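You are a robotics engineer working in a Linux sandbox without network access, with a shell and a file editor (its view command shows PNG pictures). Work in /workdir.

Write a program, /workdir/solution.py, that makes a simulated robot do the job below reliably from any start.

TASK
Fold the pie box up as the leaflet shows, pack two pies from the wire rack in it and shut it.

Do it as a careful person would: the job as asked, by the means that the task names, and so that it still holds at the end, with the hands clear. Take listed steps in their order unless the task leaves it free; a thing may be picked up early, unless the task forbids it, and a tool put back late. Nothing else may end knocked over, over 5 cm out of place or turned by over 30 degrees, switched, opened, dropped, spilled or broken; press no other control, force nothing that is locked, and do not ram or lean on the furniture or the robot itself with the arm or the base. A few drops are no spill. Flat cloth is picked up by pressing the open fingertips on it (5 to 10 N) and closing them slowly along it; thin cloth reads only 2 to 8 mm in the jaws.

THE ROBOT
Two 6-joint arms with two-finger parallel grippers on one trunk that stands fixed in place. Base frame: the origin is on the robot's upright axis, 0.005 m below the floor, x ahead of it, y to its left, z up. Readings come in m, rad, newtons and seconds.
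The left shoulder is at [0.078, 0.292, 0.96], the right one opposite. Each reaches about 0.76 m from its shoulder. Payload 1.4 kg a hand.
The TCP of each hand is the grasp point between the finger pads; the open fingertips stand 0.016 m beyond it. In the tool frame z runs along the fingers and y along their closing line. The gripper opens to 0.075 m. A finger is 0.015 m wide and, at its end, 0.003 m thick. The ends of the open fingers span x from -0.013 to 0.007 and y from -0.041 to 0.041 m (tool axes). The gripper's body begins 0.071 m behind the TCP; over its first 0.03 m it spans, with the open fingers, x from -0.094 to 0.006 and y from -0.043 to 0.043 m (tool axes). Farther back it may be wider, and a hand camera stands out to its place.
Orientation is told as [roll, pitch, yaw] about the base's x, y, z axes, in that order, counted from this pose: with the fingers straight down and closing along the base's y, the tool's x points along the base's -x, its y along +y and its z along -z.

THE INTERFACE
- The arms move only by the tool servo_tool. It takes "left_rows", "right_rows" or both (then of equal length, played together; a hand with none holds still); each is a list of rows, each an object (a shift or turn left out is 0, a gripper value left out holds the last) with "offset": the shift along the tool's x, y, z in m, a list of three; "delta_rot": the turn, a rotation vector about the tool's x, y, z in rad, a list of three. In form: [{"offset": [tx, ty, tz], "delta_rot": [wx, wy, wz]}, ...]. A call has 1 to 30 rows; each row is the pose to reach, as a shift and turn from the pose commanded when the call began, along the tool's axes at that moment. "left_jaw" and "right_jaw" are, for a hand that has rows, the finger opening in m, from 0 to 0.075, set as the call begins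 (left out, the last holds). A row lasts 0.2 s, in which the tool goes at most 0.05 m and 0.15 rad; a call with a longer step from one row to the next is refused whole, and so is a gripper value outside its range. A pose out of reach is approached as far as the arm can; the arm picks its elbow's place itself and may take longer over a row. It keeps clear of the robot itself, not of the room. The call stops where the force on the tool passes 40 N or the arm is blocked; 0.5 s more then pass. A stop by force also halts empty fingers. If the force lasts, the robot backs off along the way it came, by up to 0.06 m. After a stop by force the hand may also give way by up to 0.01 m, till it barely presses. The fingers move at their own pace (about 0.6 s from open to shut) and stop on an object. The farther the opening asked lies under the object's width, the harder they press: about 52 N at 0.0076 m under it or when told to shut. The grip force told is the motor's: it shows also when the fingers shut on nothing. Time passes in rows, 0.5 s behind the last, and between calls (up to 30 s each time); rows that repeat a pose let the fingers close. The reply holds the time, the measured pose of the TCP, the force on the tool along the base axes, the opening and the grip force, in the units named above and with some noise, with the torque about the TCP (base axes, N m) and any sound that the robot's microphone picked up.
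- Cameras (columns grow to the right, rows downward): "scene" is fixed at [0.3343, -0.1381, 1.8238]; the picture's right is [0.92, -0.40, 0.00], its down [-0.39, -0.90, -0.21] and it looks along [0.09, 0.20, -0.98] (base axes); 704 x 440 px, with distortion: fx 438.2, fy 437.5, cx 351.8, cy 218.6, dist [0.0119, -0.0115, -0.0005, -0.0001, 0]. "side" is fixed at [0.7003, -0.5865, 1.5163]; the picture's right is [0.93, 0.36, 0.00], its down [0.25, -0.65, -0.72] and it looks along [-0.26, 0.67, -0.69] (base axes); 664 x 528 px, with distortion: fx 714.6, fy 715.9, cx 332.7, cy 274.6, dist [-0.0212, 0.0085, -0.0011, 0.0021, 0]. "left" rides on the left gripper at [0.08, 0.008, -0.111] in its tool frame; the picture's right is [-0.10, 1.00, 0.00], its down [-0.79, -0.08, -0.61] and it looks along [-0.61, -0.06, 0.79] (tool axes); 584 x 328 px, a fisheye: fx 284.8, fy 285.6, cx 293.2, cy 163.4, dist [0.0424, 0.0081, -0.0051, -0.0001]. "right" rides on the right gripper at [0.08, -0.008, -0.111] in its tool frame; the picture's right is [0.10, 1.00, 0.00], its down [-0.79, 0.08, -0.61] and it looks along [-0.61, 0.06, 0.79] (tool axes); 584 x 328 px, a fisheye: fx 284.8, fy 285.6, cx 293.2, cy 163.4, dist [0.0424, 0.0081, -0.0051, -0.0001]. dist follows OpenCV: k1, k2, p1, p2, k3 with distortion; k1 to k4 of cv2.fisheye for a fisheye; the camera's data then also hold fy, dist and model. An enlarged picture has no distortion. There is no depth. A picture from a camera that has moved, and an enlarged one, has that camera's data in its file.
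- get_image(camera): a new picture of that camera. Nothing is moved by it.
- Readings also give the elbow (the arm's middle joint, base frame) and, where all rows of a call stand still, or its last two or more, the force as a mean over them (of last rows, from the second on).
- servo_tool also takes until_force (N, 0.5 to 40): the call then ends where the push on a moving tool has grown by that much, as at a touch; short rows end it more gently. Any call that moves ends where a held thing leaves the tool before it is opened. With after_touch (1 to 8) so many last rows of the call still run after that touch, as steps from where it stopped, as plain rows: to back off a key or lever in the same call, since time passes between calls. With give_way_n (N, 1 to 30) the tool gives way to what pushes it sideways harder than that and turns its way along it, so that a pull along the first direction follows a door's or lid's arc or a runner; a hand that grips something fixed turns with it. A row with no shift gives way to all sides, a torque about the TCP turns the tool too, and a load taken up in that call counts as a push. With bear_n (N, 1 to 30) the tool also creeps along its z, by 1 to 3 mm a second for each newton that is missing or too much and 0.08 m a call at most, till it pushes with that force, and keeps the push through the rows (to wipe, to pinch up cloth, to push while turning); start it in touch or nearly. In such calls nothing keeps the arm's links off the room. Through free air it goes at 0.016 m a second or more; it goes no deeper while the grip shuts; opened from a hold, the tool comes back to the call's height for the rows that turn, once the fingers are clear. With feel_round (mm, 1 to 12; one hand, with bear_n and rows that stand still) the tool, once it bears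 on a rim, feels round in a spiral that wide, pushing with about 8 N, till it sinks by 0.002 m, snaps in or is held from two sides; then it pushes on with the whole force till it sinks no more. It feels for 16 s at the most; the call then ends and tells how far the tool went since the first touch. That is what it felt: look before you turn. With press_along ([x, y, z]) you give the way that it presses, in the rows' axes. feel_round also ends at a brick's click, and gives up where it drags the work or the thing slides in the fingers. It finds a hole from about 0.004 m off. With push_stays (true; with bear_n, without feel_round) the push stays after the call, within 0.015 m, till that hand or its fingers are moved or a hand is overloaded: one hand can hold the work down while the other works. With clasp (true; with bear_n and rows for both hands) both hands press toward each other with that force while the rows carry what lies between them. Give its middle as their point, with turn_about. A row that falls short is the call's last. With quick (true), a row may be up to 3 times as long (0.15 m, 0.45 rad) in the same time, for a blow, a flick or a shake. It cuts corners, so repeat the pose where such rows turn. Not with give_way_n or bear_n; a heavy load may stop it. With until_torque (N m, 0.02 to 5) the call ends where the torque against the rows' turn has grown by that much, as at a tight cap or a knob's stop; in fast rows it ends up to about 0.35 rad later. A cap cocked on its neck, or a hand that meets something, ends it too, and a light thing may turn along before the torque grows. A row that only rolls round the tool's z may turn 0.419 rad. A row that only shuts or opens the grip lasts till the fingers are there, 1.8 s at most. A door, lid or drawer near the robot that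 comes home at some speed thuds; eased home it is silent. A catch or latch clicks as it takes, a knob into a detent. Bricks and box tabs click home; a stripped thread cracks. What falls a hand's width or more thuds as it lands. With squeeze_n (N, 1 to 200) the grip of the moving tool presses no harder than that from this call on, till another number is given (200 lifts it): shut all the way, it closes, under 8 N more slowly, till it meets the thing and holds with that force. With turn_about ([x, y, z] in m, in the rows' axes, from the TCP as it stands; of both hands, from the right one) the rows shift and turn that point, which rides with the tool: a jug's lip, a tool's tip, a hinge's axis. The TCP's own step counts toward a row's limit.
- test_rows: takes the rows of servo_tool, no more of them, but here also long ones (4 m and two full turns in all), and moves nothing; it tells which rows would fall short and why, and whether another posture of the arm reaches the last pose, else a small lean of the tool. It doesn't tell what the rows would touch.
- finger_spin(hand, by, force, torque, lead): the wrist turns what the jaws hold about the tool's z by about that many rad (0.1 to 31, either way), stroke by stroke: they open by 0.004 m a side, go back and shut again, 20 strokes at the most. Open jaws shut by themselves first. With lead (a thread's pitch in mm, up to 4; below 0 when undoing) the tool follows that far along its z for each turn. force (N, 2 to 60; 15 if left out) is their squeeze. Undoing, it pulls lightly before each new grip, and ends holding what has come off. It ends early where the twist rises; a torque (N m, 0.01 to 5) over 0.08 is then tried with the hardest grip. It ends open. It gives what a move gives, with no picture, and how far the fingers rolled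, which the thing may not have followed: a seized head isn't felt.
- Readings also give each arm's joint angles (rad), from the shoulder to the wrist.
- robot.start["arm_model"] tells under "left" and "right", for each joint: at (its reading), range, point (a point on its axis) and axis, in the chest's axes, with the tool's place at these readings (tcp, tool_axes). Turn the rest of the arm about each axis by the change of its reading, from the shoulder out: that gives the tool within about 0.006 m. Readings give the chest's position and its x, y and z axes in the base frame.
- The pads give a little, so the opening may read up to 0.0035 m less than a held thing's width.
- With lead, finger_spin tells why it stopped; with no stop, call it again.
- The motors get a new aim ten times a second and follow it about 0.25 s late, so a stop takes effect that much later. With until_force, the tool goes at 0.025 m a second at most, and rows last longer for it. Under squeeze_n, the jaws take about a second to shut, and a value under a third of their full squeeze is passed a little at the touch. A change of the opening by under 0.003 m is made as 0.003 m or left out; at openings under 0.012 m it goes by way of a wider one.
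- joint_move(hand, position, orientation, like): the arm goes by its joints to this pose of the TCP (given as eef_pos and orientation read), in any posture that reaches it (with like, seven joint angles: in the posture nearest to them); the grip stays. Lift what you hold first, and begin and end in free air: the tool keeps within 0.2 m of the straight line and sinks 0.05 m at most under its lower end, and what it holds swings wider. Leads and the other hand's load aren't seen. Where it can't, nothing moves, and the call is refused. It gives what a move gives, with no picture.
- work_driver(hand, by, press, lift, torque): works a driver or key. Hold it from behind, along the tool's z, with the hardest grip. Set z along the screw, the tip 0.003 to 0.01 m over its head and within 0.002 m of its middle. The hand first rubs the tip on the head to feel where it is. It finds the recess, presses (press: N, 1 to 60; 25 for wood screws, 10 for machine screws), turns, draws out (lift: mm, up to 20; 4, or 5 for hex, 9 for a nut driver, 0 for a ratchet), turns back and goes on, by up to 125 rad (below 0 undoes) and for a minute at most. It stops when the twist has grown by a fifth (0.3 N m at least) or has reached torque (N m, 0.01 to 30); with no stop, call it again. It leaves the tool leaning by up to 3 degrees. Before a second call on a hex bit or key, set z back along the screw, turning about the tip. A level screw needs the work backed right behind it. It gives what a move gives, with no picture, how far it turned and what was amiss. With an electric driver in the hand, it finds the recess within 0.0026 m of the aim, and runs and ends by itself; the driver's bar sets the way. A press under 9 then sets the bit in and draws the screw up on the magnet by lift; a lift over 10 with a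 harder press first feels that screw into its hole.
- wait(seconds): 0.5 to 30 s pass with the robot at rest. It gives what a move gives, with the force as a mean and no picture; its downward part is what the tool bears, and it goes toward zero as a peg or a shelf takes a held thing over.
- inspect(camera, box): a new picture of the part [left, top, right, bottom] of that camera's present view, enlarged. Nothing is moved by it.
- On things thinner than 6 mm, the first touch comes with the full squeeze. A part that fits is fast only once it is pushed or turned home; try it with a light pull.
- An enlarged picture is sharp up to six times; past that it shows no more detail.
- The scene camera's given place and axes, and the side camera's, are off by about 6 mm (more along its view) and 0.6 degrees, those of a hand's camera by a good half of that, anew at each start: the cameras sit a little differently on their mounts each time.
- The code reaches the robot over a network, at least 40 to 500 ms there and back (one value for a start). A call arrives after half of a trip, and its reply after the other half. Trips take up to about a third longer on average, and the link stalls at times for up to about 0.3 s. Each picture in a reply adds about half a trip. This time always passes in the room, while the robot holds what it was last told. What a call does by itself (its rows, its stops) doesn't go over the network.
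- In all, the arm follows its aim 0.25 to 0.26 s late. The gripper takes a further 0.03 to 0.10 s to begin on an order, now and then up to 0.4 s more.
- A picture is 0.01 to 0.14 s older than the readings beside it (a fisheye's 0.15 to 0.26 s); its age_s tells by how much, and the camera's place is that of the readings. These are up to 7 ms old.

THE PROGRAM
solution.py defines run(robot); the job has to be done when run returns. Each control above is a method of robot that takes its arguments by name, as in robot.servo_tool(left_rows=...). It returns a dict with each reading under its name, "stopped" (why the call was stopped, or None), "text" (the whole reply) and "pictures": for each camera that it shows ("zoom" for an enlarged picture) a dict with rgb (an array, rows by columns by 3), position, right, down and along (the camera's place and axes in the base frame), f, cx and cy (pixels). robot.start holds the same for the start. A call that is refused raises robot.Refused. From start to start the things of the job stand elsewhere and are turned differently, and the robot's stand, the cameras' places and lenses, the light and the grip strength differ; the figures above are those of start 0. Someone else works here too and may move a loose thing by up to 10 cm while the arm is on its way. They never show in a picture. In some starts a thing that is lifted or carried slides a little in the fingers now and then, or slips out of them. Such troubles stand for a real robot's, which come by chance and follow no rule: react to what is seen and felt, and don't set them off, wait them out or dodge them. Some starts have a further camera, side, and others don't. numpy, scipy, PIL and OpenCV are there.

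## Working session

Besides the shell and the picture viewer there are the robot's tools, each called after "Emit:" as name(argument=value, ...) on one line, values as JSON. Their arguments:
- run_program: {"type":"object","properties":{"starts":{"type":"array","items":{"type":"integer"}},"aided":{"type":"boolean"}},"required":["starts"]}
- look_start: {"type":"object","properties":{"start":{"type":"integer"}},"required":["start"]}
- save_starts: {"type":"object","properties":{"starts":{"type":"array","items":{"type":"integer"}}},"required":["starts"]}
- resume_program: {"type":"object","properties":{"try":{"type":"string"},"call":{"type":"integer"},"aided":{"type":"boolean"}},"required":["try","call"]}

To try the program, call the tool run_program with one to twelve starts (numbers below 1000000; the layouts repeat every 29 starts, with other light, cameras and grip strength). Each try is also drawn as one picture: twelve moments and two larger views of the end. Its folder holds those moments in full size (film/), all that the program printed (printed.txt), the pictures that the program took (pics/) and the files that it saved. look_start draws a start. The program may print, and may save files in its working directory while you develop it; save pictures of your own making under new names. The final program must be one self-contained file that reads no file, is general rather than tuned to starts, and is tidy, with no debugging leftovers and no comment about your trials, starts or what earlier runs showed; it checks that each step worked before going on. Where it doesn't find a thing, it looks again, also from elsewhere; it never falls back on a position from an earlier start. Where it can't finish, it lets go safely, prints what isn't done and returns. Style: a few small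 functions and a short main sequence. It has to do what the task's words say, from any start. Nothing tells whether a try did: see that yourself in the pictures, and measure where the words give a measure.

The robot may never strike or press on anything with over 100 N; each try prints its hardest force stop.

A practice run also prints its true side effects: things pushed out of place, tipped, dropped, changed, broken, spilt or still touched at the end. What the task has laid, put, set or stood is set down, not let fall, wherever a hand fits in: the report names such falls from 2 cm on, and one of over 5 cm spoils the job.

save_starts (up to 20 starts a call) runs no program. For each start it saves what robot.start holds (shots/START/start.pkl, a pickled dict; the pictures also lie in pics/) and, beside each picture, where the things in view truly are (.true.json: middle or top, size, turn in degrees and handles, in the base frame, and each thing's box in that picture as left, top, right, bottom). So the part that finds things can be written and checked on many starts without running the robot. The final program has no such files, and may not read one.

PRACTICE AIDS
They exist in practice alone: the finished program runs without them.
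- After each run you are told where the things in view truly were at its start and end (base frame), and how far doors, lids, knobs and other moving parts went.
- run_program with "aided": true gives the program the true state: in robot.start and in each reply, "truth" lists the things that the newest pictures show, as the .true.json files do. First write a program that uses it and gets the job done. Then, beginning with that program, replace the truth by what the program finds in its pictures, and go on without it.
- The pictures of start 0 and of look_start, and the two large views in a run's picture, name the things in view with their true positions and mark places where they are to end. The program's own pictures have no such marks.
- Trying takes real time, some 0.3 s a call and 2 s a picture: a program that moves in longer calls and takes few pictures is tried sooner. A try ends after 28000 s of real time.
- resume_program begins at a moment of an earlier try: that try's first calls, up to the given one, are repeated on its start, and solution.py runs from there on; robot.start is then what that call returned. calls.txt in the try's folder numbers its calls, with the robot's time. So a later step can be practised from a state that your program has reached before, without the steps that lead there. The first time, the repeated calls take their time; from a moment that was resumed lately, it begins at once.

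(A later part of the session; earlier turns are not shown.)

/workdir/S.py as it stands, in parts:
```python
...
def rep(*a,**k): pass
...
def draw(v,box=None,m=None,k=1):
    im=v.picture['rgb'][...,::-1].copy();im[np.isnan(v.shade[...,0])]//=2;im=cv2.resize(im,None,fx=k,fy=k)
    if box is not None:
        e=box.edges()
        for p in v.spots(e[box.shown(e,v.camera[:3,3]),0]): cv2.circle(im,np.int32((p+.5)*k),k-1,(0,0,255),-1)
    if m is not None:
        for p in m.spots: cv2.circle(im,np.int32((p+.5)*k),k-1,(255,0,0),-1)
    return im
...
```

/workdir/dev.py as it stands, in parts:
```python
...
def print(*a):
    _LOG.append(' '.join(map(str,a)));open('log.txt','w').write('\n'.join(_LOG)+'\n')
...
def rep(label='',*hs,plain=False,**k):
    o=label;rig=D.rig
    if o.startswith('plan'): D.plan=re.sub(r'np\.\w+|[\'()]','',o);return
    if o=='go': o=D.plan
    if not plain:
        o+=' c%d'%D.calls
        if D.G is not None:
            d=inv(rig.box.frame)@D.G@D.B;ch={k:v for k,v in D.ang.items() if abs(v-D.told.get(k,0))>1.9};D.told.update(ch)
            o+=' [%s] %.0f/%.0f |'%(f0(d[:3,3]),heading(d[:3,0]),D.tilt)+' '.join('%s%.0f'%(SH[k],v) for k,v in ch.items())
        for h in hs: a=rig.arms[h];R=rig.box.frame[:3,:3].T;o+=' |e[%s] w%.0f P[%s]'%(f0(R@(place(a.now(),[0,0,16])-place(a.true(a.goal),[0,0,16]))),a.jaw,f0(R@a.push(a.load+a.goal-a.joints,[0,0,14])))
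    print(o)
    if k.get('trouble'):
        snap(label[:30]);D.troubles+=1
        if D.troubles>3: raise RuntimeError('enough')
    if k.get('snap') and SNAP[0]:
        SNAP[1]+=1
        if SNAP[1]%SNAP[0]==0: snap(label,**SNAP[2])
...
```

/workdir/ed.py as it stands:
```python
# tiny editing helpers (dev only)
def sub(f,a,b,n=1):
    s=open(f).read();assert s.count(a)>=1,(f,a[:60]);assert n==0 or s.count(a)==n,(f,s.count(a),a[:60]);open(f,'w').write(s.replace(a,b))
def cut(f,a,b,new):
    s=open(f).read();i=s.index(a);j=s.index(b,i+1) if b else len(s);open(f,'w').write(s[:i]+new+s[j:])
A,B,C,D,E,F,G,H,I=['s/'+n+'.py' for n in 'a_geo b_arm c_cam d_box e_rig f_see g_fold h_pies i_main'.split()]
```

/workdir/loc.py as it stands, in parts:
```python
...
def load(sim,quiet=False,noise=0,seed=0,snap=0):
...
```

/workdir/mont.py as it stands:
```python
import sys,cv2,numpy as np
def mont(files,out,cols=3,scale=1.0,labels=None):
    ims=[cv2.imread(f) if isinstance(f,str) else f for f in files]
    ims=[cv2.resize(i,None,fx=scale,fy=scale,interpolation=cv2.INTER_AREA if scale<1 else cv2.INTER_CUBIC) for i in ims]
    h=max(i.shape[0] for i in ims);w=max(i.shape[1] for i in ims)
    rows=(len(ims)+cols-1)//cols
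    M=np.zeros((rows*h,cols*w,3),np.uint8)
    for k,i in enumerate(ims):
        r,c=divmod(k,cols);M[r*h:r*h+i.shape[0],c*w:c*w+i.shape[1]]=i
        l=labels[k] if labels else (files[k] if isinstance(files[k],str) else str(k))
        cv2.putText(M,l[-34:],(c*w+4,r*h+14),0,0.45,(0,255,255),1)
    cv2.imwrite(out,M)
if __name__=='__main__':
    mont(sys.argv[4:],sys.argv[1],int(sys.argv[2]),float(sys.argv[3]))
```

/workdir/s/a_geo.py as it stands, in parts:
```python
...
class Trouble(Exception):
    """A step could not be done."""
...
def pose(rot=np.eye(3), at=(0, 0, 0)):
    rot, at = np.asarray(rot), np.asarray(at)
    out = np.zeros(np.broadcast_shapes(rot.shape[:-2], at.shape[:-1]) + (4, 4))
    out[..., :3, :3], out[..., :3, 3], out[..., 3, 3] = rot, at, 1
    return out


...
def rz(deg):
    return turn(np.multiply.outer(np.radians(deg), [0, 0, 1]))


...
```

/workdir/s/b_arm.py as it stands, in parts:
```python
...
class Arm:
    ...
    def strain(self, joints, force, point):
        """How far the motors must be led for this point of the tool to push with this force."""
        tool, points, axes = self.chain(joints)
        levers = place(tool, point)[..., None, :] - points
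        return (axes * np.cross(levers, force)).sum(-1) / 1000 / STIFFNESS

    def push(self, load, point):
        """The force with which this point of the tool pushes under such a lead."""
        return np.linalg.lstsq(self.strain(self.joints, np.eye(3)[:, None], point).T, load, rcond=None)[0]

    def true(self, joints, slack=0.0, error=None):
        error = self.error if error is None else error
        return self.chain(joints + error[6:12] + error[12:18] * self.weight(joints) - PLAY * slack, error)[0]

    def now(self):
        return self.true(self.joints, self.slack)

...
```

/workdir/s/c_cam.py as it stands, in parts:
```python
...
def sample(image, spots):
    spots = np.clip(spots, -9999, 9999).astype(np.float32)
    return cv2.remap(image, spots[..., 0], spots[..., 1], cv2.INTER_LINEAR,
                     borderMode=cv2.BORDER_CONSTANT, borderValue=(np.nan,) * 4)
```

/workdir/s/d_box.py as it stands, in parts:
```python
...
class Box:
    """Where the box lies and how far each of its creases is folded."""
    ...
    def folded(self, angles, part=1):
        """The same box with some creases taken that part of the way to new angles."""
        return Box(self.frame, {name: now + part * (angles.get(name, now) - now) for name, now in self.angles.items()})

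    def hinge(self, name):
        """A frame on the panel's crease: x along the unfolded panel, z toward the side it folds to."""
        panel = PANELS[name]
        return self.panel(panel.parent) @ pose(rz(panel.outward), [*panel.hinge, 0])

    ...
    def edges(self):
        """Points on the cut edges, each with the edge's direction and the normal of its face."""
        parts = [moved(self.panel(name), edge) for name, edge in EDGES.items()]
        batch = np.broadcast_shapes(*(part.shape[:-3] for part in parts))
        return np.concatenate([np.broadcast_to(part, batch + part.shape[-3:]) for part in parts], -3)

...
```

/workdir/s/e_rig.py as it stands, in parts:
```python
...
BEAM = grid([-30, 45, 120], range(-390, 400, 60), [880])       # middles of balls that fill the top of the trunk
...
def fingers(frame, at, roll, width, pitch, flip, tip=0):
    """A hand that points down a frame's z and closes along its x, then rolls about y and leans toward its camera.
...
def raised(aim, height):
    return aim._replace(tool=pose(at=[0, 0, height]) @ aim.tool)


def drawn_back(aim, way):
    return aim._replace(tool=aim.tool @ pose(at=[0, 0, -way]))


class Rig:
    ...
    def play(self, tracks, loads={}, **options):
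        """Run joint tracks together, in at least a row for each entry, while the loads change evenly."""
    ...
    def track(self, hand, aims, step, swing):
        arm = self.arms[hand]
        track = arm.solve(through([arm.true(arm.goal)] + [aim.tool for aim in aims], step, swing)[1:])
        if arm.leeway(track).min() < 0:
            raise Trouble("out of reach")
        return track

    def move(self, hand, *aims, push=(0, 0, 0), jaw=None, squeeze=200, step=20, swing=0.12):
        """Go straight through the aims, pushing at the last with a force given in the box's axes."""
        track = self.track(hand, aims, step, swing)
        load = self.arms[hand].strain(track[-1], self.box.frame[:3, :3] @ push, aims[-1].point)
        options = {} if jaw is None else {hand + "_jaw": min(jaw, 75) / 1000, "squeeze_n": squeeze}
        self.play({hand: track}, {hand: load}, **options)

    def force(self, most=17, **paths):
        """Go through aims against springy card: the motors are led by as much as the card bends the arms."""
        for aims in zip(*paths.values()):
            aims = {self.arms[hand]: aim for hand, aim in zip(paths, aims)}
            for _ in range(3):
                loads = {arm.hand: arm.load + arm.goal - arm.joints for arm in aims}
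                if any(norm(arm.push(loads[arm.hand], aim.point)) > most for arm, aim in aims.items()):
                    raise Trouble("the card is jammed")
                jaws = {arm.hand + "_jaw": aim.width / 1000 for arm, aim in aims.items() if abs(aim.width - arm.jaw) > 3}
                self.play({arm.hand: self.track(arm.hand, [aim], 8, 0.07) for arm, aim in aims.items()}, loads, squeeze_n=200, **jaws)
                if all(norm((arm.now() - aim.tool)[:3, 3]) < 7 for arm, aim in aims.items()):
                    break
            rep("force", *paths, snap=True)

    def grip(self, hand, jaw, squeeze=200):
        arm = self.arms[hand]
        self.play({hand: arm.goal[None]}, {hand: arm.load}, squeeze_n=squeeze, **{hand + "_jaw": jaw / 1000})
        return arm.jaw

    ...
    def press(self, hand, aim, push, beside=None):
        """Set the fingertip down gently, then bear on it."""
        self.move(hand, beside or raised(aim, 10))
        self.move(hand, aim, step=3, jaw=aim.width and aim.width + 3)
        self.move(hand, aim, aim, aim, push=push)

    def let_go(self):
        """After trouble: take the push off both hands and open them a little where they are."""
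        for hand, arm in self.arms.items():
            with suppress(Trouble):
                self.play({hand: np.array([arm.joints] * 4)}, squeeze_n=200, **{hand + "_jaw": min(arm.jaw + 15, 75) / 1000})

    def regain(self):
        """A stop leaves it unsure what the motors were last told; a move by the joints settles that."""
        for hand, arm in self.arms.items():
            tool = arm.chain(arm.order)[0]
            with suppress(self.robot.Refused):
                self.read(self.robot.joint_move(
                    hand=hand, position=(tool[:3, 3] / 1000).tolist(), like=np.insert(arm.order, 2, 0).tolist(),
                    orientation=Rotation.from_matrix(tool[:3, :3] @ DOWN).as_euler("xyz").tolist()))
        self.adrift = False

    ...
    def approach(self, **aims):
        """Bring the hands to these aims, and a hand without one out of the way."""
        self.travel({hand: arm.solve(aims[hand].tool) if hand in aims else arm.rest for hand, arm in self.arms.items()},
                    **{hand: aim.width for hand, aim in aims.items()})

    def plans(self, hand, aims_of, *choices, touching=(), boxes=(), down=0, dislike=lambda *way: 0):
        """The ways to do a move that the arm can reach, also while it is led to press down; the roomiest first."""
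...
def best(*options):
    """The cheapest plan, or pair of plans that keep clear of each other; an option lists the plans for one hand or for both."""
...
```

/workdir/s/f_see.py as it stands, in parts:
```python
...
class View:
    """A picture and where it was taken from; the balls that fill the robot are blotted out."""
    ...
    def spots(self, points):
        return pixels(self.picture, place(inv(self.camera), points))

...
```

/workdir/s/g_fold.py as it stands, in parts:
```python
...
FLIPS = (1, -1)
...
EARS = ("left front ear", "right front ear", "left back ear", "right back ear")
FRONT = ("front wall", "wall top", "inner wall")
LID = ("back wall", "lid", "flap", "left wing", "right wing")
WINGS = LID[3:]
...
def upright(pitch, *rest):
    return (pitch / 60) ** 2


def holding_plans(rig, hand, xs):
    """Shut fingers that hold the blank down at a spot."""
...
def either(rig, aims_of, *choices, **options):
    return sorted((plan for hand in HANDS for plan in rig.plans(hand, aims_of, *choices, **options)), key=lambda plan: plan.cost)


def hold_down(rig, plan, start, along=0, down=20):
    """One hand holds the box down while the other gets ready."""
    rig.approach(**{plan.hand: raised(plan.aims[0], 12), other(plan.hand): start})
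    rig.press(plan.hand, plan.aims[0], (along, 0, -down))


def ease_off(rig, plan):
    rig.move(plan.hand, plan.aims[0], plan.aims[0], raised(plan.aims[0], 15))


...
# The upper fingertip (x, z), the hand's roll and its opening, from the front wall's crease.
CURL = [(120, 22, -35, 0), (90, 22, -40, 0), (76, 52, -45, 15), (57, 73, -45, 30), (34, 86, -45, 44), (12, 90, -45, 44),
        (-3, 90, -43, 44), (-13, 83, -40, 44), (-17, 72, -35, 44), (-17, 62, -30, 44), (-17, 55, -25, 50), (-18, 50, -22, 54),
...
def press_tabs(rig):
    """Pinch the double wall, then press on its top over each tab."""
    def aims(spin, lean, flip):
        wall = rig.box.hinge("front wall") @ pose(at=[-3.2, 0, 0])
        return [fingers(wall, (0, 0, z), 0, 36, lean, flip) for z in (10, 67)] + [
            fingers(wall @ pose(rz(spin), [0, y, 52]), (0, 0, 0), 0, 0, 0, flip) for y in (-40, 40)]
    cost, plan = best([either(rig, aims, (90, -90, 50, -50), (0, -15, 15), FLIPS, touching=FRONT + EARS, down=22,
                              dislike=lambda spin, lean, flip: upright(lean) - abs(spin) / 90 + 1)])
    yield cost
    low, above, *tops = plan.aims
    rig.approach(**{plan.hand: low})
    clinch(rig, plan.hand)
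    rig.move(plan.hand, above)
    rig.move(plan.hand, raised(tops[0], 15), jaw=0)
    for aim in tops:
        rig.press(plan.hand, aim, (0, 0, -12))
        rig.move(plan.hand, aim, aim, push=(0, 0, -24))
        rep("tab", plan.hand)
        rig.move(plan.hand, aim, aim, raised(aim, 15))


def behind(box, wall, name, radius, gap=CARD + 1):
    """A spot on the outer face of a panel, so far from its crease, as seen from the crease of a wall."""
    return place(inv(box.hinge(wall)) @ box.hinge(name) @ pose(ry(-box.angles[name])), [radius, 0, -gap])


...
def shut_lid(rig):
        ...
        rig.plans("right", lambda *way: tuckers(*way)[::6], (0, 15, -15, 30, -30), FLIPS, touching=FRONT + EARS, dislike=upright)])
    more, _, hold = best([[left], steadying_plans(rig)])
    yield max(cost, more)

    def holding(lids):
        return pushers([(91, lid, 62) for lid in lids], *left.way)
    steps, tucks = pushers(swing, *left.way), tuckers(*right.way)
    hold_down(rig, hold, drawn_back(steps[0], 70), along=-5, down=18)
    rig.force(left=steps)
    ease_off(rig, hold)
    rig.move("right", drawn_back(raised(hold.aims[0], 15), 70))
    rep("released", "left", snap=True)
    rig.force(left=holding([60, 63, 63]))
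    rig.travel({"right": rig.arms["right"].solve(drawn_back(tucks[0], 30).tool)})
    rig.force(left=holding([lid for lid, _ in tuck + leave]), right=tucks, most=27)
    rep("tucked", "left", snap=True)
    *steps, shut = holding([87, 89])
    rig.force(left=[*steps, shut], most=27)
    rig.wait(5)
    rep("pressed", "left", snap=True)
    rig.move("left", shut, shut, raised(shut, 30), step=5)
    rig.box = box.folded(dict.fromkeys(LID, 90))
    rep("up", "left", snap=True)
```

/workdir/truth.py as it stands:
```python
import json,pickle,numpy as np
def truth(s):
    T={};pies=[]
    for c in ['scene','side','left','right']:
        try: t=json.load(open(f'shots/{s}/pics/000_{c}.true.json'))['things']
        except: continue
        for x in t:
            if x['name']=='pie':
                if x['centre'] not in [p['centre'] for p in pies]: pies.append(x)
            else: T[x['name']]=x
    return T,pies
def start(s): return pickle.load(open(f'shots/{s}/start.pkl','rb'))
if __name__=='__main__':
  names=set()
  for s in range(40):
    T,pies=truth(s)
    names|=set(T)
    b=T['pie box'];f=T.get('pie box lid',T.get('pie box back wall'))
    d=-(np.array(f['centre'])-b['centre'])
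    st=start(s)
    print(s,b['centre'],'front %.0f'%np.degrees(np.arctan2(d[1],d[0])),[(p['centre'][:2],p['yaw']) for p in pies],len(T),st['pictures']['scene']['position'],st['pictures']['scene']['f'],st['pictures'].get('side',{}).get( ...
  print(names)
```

```bash
cd /workdir && awk '/== inner wall/{f=1} f' runs/062_start5/log.txt | head -26 | cut -c1-220; grep -h "out of reach" runs/0*/printed.txt | cut -c1-420 | sort -u | awk 'length>200' | head -3
```

```text
== inner wall
way 0.6 None
plan 2.14 [r, 0.27, 30, -1, l, 0.28, -32, 0, 0, -18, 15]
force c549 [0 0 0] 0/0 | |e[1 0 -1] w0 P[0 0 0]
force c550 [0 0 0] 0/0 | |e[2 3 1] w0 P[0 0 0]
force c551 [0 0 0] 0/0 |FW33 WT3 IW2 |e[2 2 -3] w15 P[0 0 1]
force c552 [0 0 0] 0/0 |FW47 WT6 IW5 |e[4 2 -1] w30 P[-1 -1 1]
force c553 [0 0 0] -0/0 |FW63 |e[2 1 -2] w44 P[-1 -1 1]
force c554 [0 0 0] 0/0 |FW78 |e[1 -1 2] w44 P[-2 0 0]
force c555 [0 0 0] -0/0 |FW89 |e[-2 0 3] w44 P[-2 0 -1]
force c556 [0 0 0] -0/0 |WT10 IW8 |e[4 2 -2] w44 P[-2 0 -1]
force c557 [0 0 0] -0/0 |WT20 IW12 |e[2 4 4] w44 P[-3 1 -3]
force c560 [-1 0 0] 0/0 |WT40 |e[-5 4 7] w44 P[-2 0 -5]
force c563 [-1 0 0] 0/0 |WT56 |e[-7 4 6] w50 P[2 -1 -5]
force c564 [-1 0 0] 0/0 |RS88 LF89 FW78 WT89 |e[4 3 2] w54 P[2 -1 -6]
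force c565 [0 0 0] 0/0 |LS90 WT94 |e[4 3 2] w54 P[1 0 -7]
force c567 [0 0 0] 0/0 | |e[7 2 1] w60 P[-2 1 -10]
force c569 [0 0 0] 0/0 |RS90 |e[6 3 1] w59 P[-5 1 -13]
force c572 [-1 0 0] 0/0 |LS88 FW51 WT54 RF89 IW3 |e[30 -6 -15] w70 P[1 -1 5]
force c574 [-1 0 0] 0/0 | |e[2 3 5] w74 P[-1 0 -1]
force c575 [-1 0 0] 0/0 | |e[3 -1 -3] w70 P[0 0 0]
force c576 [-1 0 0] 0/0 | |e[3 0 1] w65 P[0 0 0]
force c579 [-1 0 0] 0/0 |FW43 WT64 |e[8 0 0] w60 P[-4 2 -5]
force c582 [-1 0 0] 0/0 |FW32 WT76 IW6 |e[15 -1 -4] w52 P[-10 2 -8]
NOTE c583 ['right hand out of reach, approached as far as the arm can: row 1 (row 1: the arm would meet the other arm; short by 0.009 m and 0.035 rad)']
TROUBLE a move fell short c583 [-1 0 0] 0/0 |FW30 WT79 |e[1 0 0] w0 P[0 0 0] |e[-1 -1 0] w46 P[0 0 0]
```

```bash
cd /workdir
python3 - <<'E'
from ed import *
cut(E,"    def force(self","    def grip(self",'''    def force(self, most, **paths):
        """Go through aims against springy card: the motors are led by as much as the card bends the arms, up to a force."""
        for aims in zip(*paths.values()):
            aims = {self.arms[hand]: aim for hand, aim in zip(paths, aims)}
            for _ in range(3):
                jaws = {arm.hand + "_jaw": aim.width / 1000 for arm, aim in aims.items() if abs(aim.width - arm.jaw) > 3}
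                self.play({arm.hand: self.track(arm.hand, [aim], 8, 0.07) for arm, aim in aims.items()},
                          {arm.hand: arm.burden(aim.point, most) for arm, aim in aims.items()}, squeeze_n=200, **jaws)
                miss = max(norm((arm.now() - aim.tool)[:3, 3]) for arm, aim in aims.items())
                if miss < 7:
                    break
            rep("force", *paths, snap=True)
            if miss > 24:
                raise Trouble("the card did not give way as it should")

''')
cut(B,"    def push(self","    def true(self",'''    def burden(self, point, most):
        """How far the joints are bent now, but no farther than by that force on this point of the tool."""
        bend = self.load + self.goal - self.joints
        force = np.linalg.lstsq(self.strain(self.joints, np.eye(3)[:, None], point).T, bend, rcond=None)[0]
        return bend * most / max(norm(force), most)

''')
sub('dev.py',"a.push(a.load+a.goal-a.joints,[0,0,14])","np.linalg.lstsq(a.strain(a.joints,np.eye(3)[:,None],[0,0,14]).T,a.load+a.goal-a.joints,rcond=None)[0]")
cut(E,"    def let_go(self","    def regain(self",'''    def let_go(self):
        """After trouble: take the push off both hands and open them where they are, wide if they span springy card."""
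        for hand, arm in self.arms.items():
            with suppress(Trouble):
                self.play({hand: np.array([arm.joints] * 6)}, squeeze_n=200, **{hand + "_jaw": 0.075 if arm.jaw > 6 else 0.02})

''')
cut(G,"CURL = [","def behind(",'''ROLL_UP = [(120, 22, -35, 0), (90, 22, -40, 0), (76, 52, -45, 15), (57, 73, -45, 30), (34, 86, -45, 44), (12, 90, -45, 44),
           (-3, 90, -43, 44), (-13, 83, -41, 44), (-17, 72, -39, 44), (-18, 62, -37, 44), (-18, 55, -36, 48),
           (-19, 50, -35, 48), (-20, 49, -35, 48), (-26, 53, -33, 54), (-33, 54, -30, 60), (-39, 52, -25, 66)]
ROLL_IN = [(-41, 46, -19, 66), (-41, 40, -13, 66), (-39, 33, -7, 66), (-36, 27, -3, 62), (-33, 21, 0, 57), (-29, 16, 0, 51),
           (-26, 14, 0, 45)]


def clinch(rig, hand, aim):
    """Pinch the double wall hard, which takes its tabs to the slots, then lightly, and stroke them down into them."""
    rig.move(hand, aim, jaw=30)
    if rig.grip(hand, 0) > 12:
        raise Trouble("the front wall does not close")
    rep("pinch", hand)
    rig.grip(hand, 0, squeeze=10)
    rig.move(hand, *[aim] * 12, push=(0, 0, -19))
    rep("stroked", hand)
    rig.move(hand, *[aim] * 3)
    rig.grip(hand, 75)


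def roll_front(rig):
    """A finger rolls the front wall up and the inner wall over the ears."""
    def aims(path, *way):
        return [fingers(rig.box.hinge("front wall"), (x, 0, z), roll, width, *way, -1) for x, z, roll, width in path]
    works = rig.plans("right", lambda *way: aims((ROLL_UP + ROLL_IN)[1::3], *way), (-10, 0, 10, 20, 30), FLIPS,
                      touching=FRONT + EARS[:2], dislike=upright)
    cost, work, hold = best([works, works and holding_plans(rig, "left", (-45, -32, -20))])
    yield cost
    steps = aims(ROLL_UP, *work.way)
    hold_down(rig, hold, drawn_back(steps[0], 25), down=19)
    rig.force(10, right=steps)
    rig.force(18, right=aims(ROLL_IN, *work.way))
    clinch(rig, "right", *aims([(-8, 16, 0, 10)], *work.way))
    rig.box = rig.box.folded(dict(zip(FRONT, (90, 80, 100))))
    ease_off(rig, hold)


def press_tabs(rig):
    """Close the double wall if its tabs have not clicked yet, then press on its top over each of them."""
    def aims(spin, lean, flip):
        wall = rig.box.hinge("front wall") @ pose(at=[-3.2, 0, 0])
        return [fingers(wall, (0, 0, z), 0, 70, lean, flip) for z in (16, 67)] + [
            fingers(wall @ pose(rz(spin), [0, y, 52]), (0, 0, 0), 0, 0, 0, flip) for y in (-40, 40)]
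    cost, plan = best([either(rig, aims, (90, -90, 50, -50), (0, -15, 15), FLIPS, touching=FRONT + EARS, down=22,
                              dislike=lambda spin, lean, flip: upright(lean) - abs(spin) / 90 + 1)])
    yield cost
    low, above, *tops = plan.aims
    if rig.clicks < 2:
        rig.approach(**{plan.hand: low})
        clinch(rig, plan.hand, low)
    rig.approach(**{plan.hand: raised(tops[0], 15)})
    for aim in tops:
        rig.press(plan.hand, aim, (0, 0, -12))
        rig.move(plan.hand, aim, aim, push=(0, 0, -22))
        rep("tab", plan.hand)
        rig.move(plan.hand, aim, aim, raised(aim, 15))
    rig.box = rig.box.folded(dict.fromkeys(FRONT, 90))


''')
sub(G,'''return [fingers(wall, (0, 0, z), 0, 70, lean, flip) for z in (16, 67)] + [''','''return [fingers(wall, (0, 0, 16), 0, 70, lean, flip)] + [''')
sub(G,"low, above, *tops","low, *tops")
sub(G,"rig.force(left=steps)","rig.force(17, left=steps)")
sub(G,"rig.force(left=holding([60, 63, 63]))","rig.force(17, left=holding([60, 63, 63]))")
sub(G,"rig.force(left=holding([lid for lid, _ in tuck + leave]), right=tucks, most=27)","rig.force(20, left=holding([lid for lid, _ in tuck + leave]), right=tucks)")
sub(G,"rig.force(left=[*steps, shut], most=27)","rig.force(20, left=[*steps, shut])")
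E
cat S.py; ls -la runs/0{59,60,62}*/shots.pkl
```

```text
import glob,time,pickle,json,sys,os
os.environ.setdefault('OMP_NUM_THREADS','1');os.environ.setdefault('OPENBLAS_NUM_THREADS','1')
from truth import truth,start
from mont import mont
def rep(*a,**k): pass
def note(*a,**k): pass
for f in sorted(glob.glob('/workdir/s/[a-z]_*.py')): exec(compile(open(f).read(),f,'exec'))
np.set_printoptions(precision=2,suppress=True,linewidth=200)
LOC={'pie box':(0,0),'pie box back wall':(-94.7,0),'pie box front wall':(94.8,0),'pie box lid':(-184.2,0),'pie box lid flap':(-269.1,0),'pie box wall top':(123.7,0),'pie box left side':(0,-107.2),'pie box right side':(0,107.2),'pie box left lid wing':(-187.2,-96.2),'pie box right lid wing':(-187.2,96.2),'pie box left back ear':(-94.2,-107.1),'pie box right back ear':(-94.2,107.1),'pie box left front ear':(95.1,-106.8),'pie box right front ear':(95.1,106.8),'pie box inner wall':(151.8,0)}
def flatbox(T):
    n=[k for k in LOC if k in T]
    a=np.array([complex(*LOC[k]) for k in n]);b=np.array([complex(*T[k]['centre'][:2]) for k in n])*1000
    r=np.sum((b-b.mean())*np.conj(a-a.mean()));r/=abs(r);o=b.mean()-r*a.mean()
    return pose(rz(np.degrees(np.angle(r))),[o.real,o.imag,(T['pie box']['centre'][2]+sum(T['pie box']['foot_top_z']))/3*1000])
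def truebox(s): return flatbox(truth(s)[0])
def diff(A,B): d=inv(A)@B;return np.r_[d[:3,3],heading(d[:3,0])]
def loadpic(f):
    c=json.load(open(f.replace('.png','.json')));c['rgb']=cv2.imread(f)[...,::-1].copy();return c
class R0:
    def __init__(s,st): s.start=st

def sviews(s,fix=True):
    st=start(s);rig=Rig(R0(st));rig.read(st)
    b=[a.balls(a.joints,a.jaw) for a in rig.arms.values()]+[(BEAM,np.full(len(BEAM),70))]
    c,r=map(np.concatenate,zip(*b))
    return [View(st['pictures'][k],camera_pose(st['pictures'][k]),c,r) for k in('scene','side')]
def plan_img(V,z,S=4.2):
    X,Y=np.meshgrid(np.arange(920,20,-S),np.arange(720,-600,-S),indexing='ij');P=np.stack([X,Y,0*X+z],-1)
    im=None
    for v in V:
        i=sample(v.shade,v.spots(P))[...,:3];im=i if im is None else np.where(np.isnan(im),i,im)
    im=np.exp(im);im=np.nan_to_num(im*150/np.nanmedian(im[...,0])).clip(0,255).astype(np.uint8)[...,::-1].copy()
    return im,lambda p:np.int32(np.stack([(720-p[...,1])/S,(920-p[...,0])/S],-1))
def out(s,r='058'): return pickle.load(open(f'runs/{r}_start{s}/out.pkl','rb'))
def mkview(rig,pic,cam,J={}):
    for h,j in J.items(): rig.arms[h].joints=j
    b=[a.balls(a.joints,a.jaw) for a in rig.arms.values()]+[(BEAM,np.full(len(BEAM),70))]
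    a=rig.arms.get(cam)
    return View(pic,a.camera(a.joints,a.slack,a.error) if a else rig.mounts[cam]@camera_pose(pic),*map(np.concatenate,zip(*b)))
def mktours(rig,o):
    T=[]
    for h,(P,J,Sl) in zip(HANDS,o['tours']):
        rig.arms[h].jaw=0
        T.append((np.array([mkview(rig,p,h,{**o['J'],h:j}) for p,j in zip(P,J)]),J,Sl))
    return T
def draw(v,box=None,m=None,k=1):
    im=v.picture['rgb'][...,::-1].copy();im[np.isnan(v.shade[...,0])]//=2;im=cv2.resize(im,None,fx=k,fy=k)
    if box is not None:
        e=box.edges()
        for p in v.spots(e[box.shown(e,v.camera[:3,3]),0]): cv2.circle(im,np.int32((p+.5)*k),k-1,(0,0,255),-1)
    if m is not None:
        for p in m.spots: cv2.circle(im,np.int32((p+.5)*k),k-1,(255,0,0),-1)
    return im
def dryrig(s):
    f=f'/workdir/v/dry{s}.pkl'
    if not os.path.exists(f):
        V=sviews(s);F=truebox(s);b=find_brink(V,F)[0];pickle.dump((b,find_leaflet(V,F,b)[0]),open(f,'wb'))
    F=truebox(s);T,pies=truth(s);rig=Rig(R0(start(s)));rig.box=Box(F);rig.brink,rig.leaflet=pickle.load(open(f,'rb'))
    rig.pies=[pose(rz(p['yaw']),[*np.array(p['centre'][:2])*1000,F[2,3]+20]) for p in pies];d=(rig.pies[1]-rig.pies[0])[:3,3]
    rig.rack=pose(rz(heading(d)),rig.pies[0][:3,3]+d/2-[0,0,10])
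    for a in rig.arms.values(): a.error[9:12]=np.random.default_rng(s).normal(0,.04,3)
    return rig
-rw-r--r-- 1 agent agent 10843910 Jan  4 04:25 runs/059_start1/shots.pkl
-rw-r--r-- 1 agent agent  9304185 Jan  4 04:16 runs/059_start12/shots.pkl
-rw-r--r-- 1 agent agent 10419675 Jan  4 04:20 runs/059_start3/shots.pkl
-rw-r--r-- 1 agent agent 13020576 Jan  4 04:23 runs/059_start5/shots.pkl
-rw-r--r-- 1 agent agent 14645839 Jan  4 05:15 runs/060_start1/shots.pkl
-rw-r--r-- 1 agent agent 10345517 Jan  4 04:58 runs/060_start12/shots.pkl
-rw-r--r-- 1 agent agent  2320752 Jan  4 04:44 runs/060_start3/shots.pkl
-rw-r--r-- 1 agent agent  9304515 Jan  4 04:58 runs/060_start5/shots.pkl
-rw-r--r-- 1 agent agent  9028637 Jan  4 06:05 runs/062_start27/shots.pkl
-rw-r--r-- 1 agent agent  6819785 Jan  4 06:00 runs/062_start32/shots.pkl
-rw-r--r-- 1 agent agent  4306524 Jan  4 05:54 runs/062_start44/shots.pkl
-rw-r--r-- 1 agent agent  9331837 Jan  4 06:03 runs/062_start5/shots.pkl
-rw-r--r-- 1 agent agent 12208669 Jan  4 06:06 runs/062_start53/shots.pkl
```

```bash
cd /workdir && cat >> S.py <<'E'
SH={'left side':'LS','right side':'RS','left front ear':'LF','right front ear':'RF','left back ear':'LB','right back ear':'RB','front wall':'FW','wall top':'WT','inner wall':'IW','back wall':'BW','lid':'LID','flap':'FL','left wing':'LW','right wing':'RW'}
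def shots(r): return pickle.load(open(f'/workdir/runs/{r.replace(":","_start")}/shots.pkl','rb'))
def shot_views(s):
    b=list(s['balls'])+[(BEAM,np.full(len(BEAM),70))];c,r=map(np.concatenate,zip(*b))
    return [View({**p,'rgb':cv2.imdecode(p['rgb'],1)},cam,c,r) for p,cam in s['views']]
def angs(a): return ' '.join('%s%.0f'%(SH[k],v) for k,v in a.items() if k in SH and abs(v)>2)
def sheet(ims,H=420):
    ims=[cv2.resize(i,None,fx=H/i.shape[0],fy=H/i.shape[0],interpolation=cv2.INTER_AREA) for i in ims]
    rows=[np.hstack(ims[i:i+2]) for i in range(0,len(ims),2)];w=max(r.shape[1] for r in rows)
    return np.vstack([cv2.copyMakeBorder(r,0,0,0,w-r.shape[1],0) for r in rows])
E
python3 - <<'E'
from S import *
L=shots('060:1')
for i,s in enumerate(L): print(i,s['call'],angs(s['true'][1]))
V=shot_views(L[22]);print([v.picture['rgb'].shape for v in V],[v.picture['f'] for v in V])
cv2.imwrite('v/a.jpg',sheet([draw(v) for v in V]))
E
```

```text
0 147 
1 164 LS10
2 182 LS27
3 200 LS47
4 218 LS65
5 245 LS83
6 272 LS88 LF-12 LB-12
7 289 LS88 RS10 LF-12 LB-12
8 307 LS87 RS32 LF-12 LB-12
9 325 LS87 RS64 LF-12 LB-12
10 352 LS87 RS84 LF-12 LB-12
11 379 LS87 RS90 LF-12 LB-12 RB-23 RF-23
12 403 LS87 RS90 LF92 LB-12 RB-23 RF-23
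13 427 LS87 RS90 LF92 LB-12 RB-23 RF58
14 453 LS87 RS90 LF92 LB-12 RB-23 RF92
15 477 LS87 RS90 LF92 LB78 RB-23 RF92
16 502 LS86 RS90 LF92 LB92 RB-23 RF92
17 526 LS86 RS90 LF92 LB92 RB91 RF92
18 549 LS86 RS90 LF92 LB92 RB91 FW26 RF92
19 598 LS89 RS91 LF90 LB92 RB91 FW90 WT80 IW100 RF90
20 618 LS89 RS91 LF90 LB92 RB91 FW89 WT91 IW88 RF90
21 645 LS89 RS92 LF90 LB92 RB90 FW89 WT91 IW88 BW26 RF90
22 672 LS89 RS92 LF90 LB92 RB90 FW89 WT91 IW88 BW36 RF90
23 687 LS90 RS92 LF90 LB92 RB90 FW90 WT91 IW88 BW37 RF90
24 712 LS90 RS92 LF90 LB92 RB90 FW89 WT91 IW88 BW36 LW91 FL-6 RF90
25 736 LS90 RS92 LF90 LB92 RB90 FW89 WT91 IW88 BW38 LID-2 LW91 FL-6 RW57 RF90
26 760 LS90 RS92 LF90 LB92 RB90 FW89 WT91 IW88 BW38 LID-2 LW90 FL-6 RW77 RF90
27 784 LS90 RS92 LF90 LB92 RB90 FW89 WT91 IW88 BW36 LW90 FL-6 RW90 RF90
28 810 LS90 RS92 LF90 LB92 RB90 FW90 WT93 IW86 BW36 LW90 FL56 RW90 RF90
29 830 LS90 RS92 LF90 LB92 RB90 FW90 WT93 IW86 BW36 LW90 FL56 RW90 RF90
30 852 LS90 RS92 LF90 LB92 RB90 FW90 WT93 IW86 BW36 LW90 FL56 RW90 RF90
31 875 LS90 RS92 LF90 LB92 RB90 FW90 WT93 IW86 BW41 LW90 FL56 RW90 RF90
32 934 LS90 RS91 LF90 LB89 RB90 FW90 WT93 IW86 BW87 LID90 LW90 FL89 RW90 RF90
[(442, 704, 3), (524, 664, 3), (328, 584, 3), (328, 584, 3)] [1335.4, 1580.8, 284.8, 284.8]
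```

View /workdir/v/a.jpg

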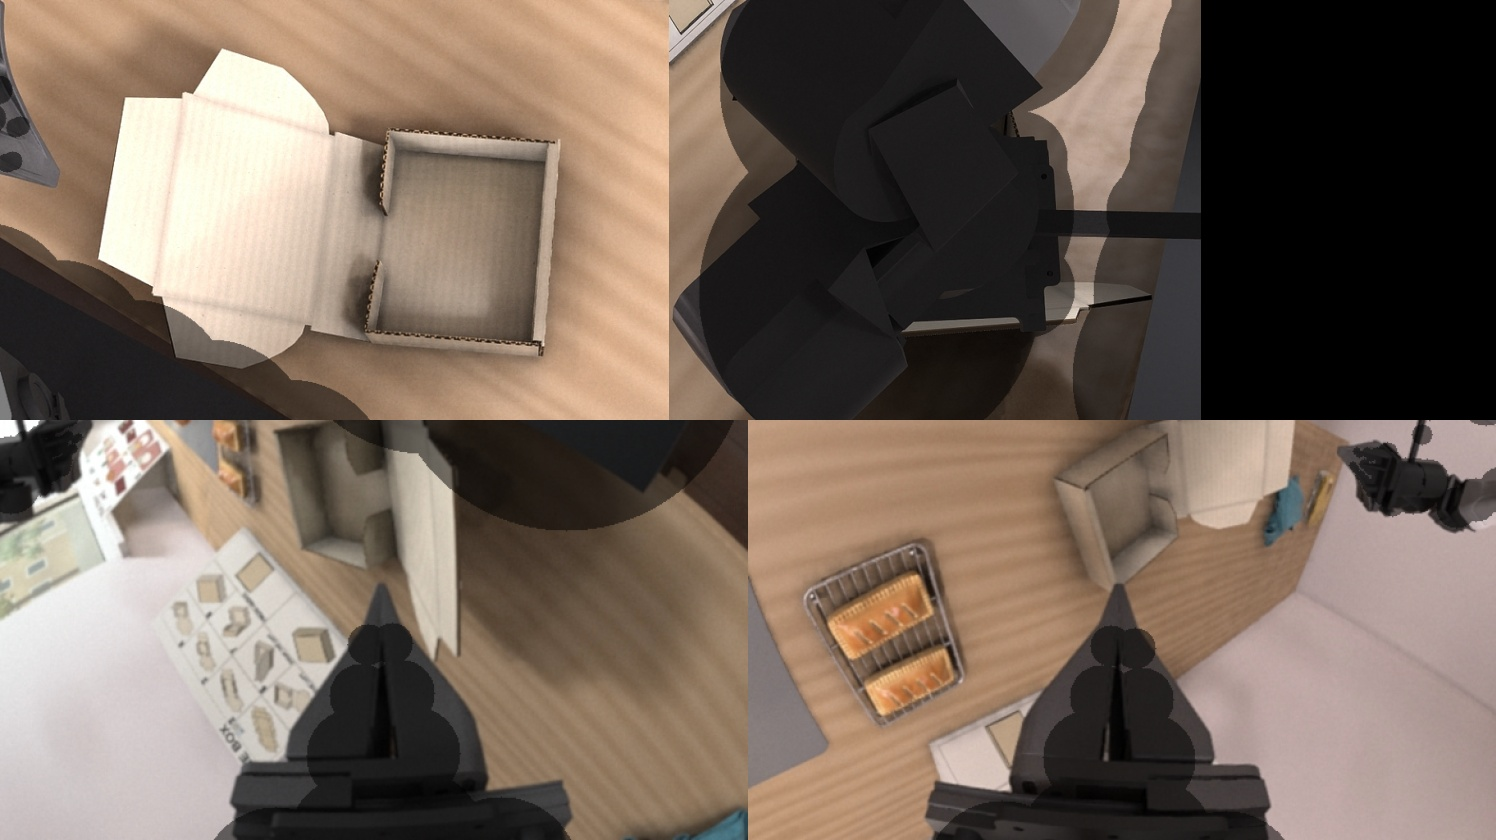

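```bash
cd /workdir && python3 - <<'E'
from S import *
P=np.array([start(s)['pictures']['scene']['position']+[start(s)['pictures']['scene']['f']/1000] for s in range(40)]);print(P.min(0),P.max(0),P.std(0))
print([ (s,np.round(P[s,:3],2).tolist()) for s in range(0,40,4)])
for r in ['060:1','060:12','060:5','062:27','062:32','062:44','062:5','062:53']:
    o=[]
    for s in shots(r)[::3]:
        if s['tilt']>5: continue
        b=Box(*s['true']);e=b.edges()
        o.append([np.isnan(sample(v.shade,v.spots(e[None,:,0]))[...,0]).mean() for v in shot_views(s)])
    print(r,np.mean(o,0),np.max(o,0))
L=shots('062:53');print([(i,angs(s['true'][1])) for i,s in enumerate(L[:4])])
V=shot_views(L[1]);W=shot_views(shots('060:1')[32])
cv2.imwrite('v/a.jpg',sheet([draw(v) for v in [V[0],W[0],V[2],V[3],W[2],W[3]]],H=380))
E
```

```text
[0.53 0.1  2.09] [1.38 0.85 2.79] [0.22 0.17 0.16]
[(0, [0.77, 0.3, 2.26]), (4, [1.0, 0.52, 2.14]), (8, [0.63, 0.3, 2.3]), (12, [1.09, 0.82, 2.67]), (16, [0.99, 0.56, 2.28]), (20, [1.36, 0.78, 2.63]), (24, [0.83, 0.37, 2.79]), (28, [0.66, 0.47, 2.43]), (32, [0.77, 0.73, 2.2]), (36, [0.76, 0.46, 2.33])]
060:1 [0.08 0.67 0.22 0.13] [0.14 0.97 0.41 0.26]
060:12 [0.   0.25 0.21 0.08] [0.   0.31 0.29 0.21]
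060:5 [0.   0.24 0.29 0.24] [0.   0.33 0.38 0.32]
062:27 [0.02 0.   0.3  0.15] [0.12 0.   0.34 0.28]
062:32 [0.01 0.12 0.28 0.13] [0.02 0.31 0.37 0.22]
062:44 [0.   0.   0.32 0.21] [0.   0.   0.34 0.24]
062:5 [0.   0.2  0.25 0.18] [0.   0.23 0.34 0.25]
062:53 [0.   0.44 0.25 0.18] [0.   0.49 0.33 0.28]
[(0, ''), (1, 'LS9'), (2, 'LS27'), (3, 'LS48')]
```

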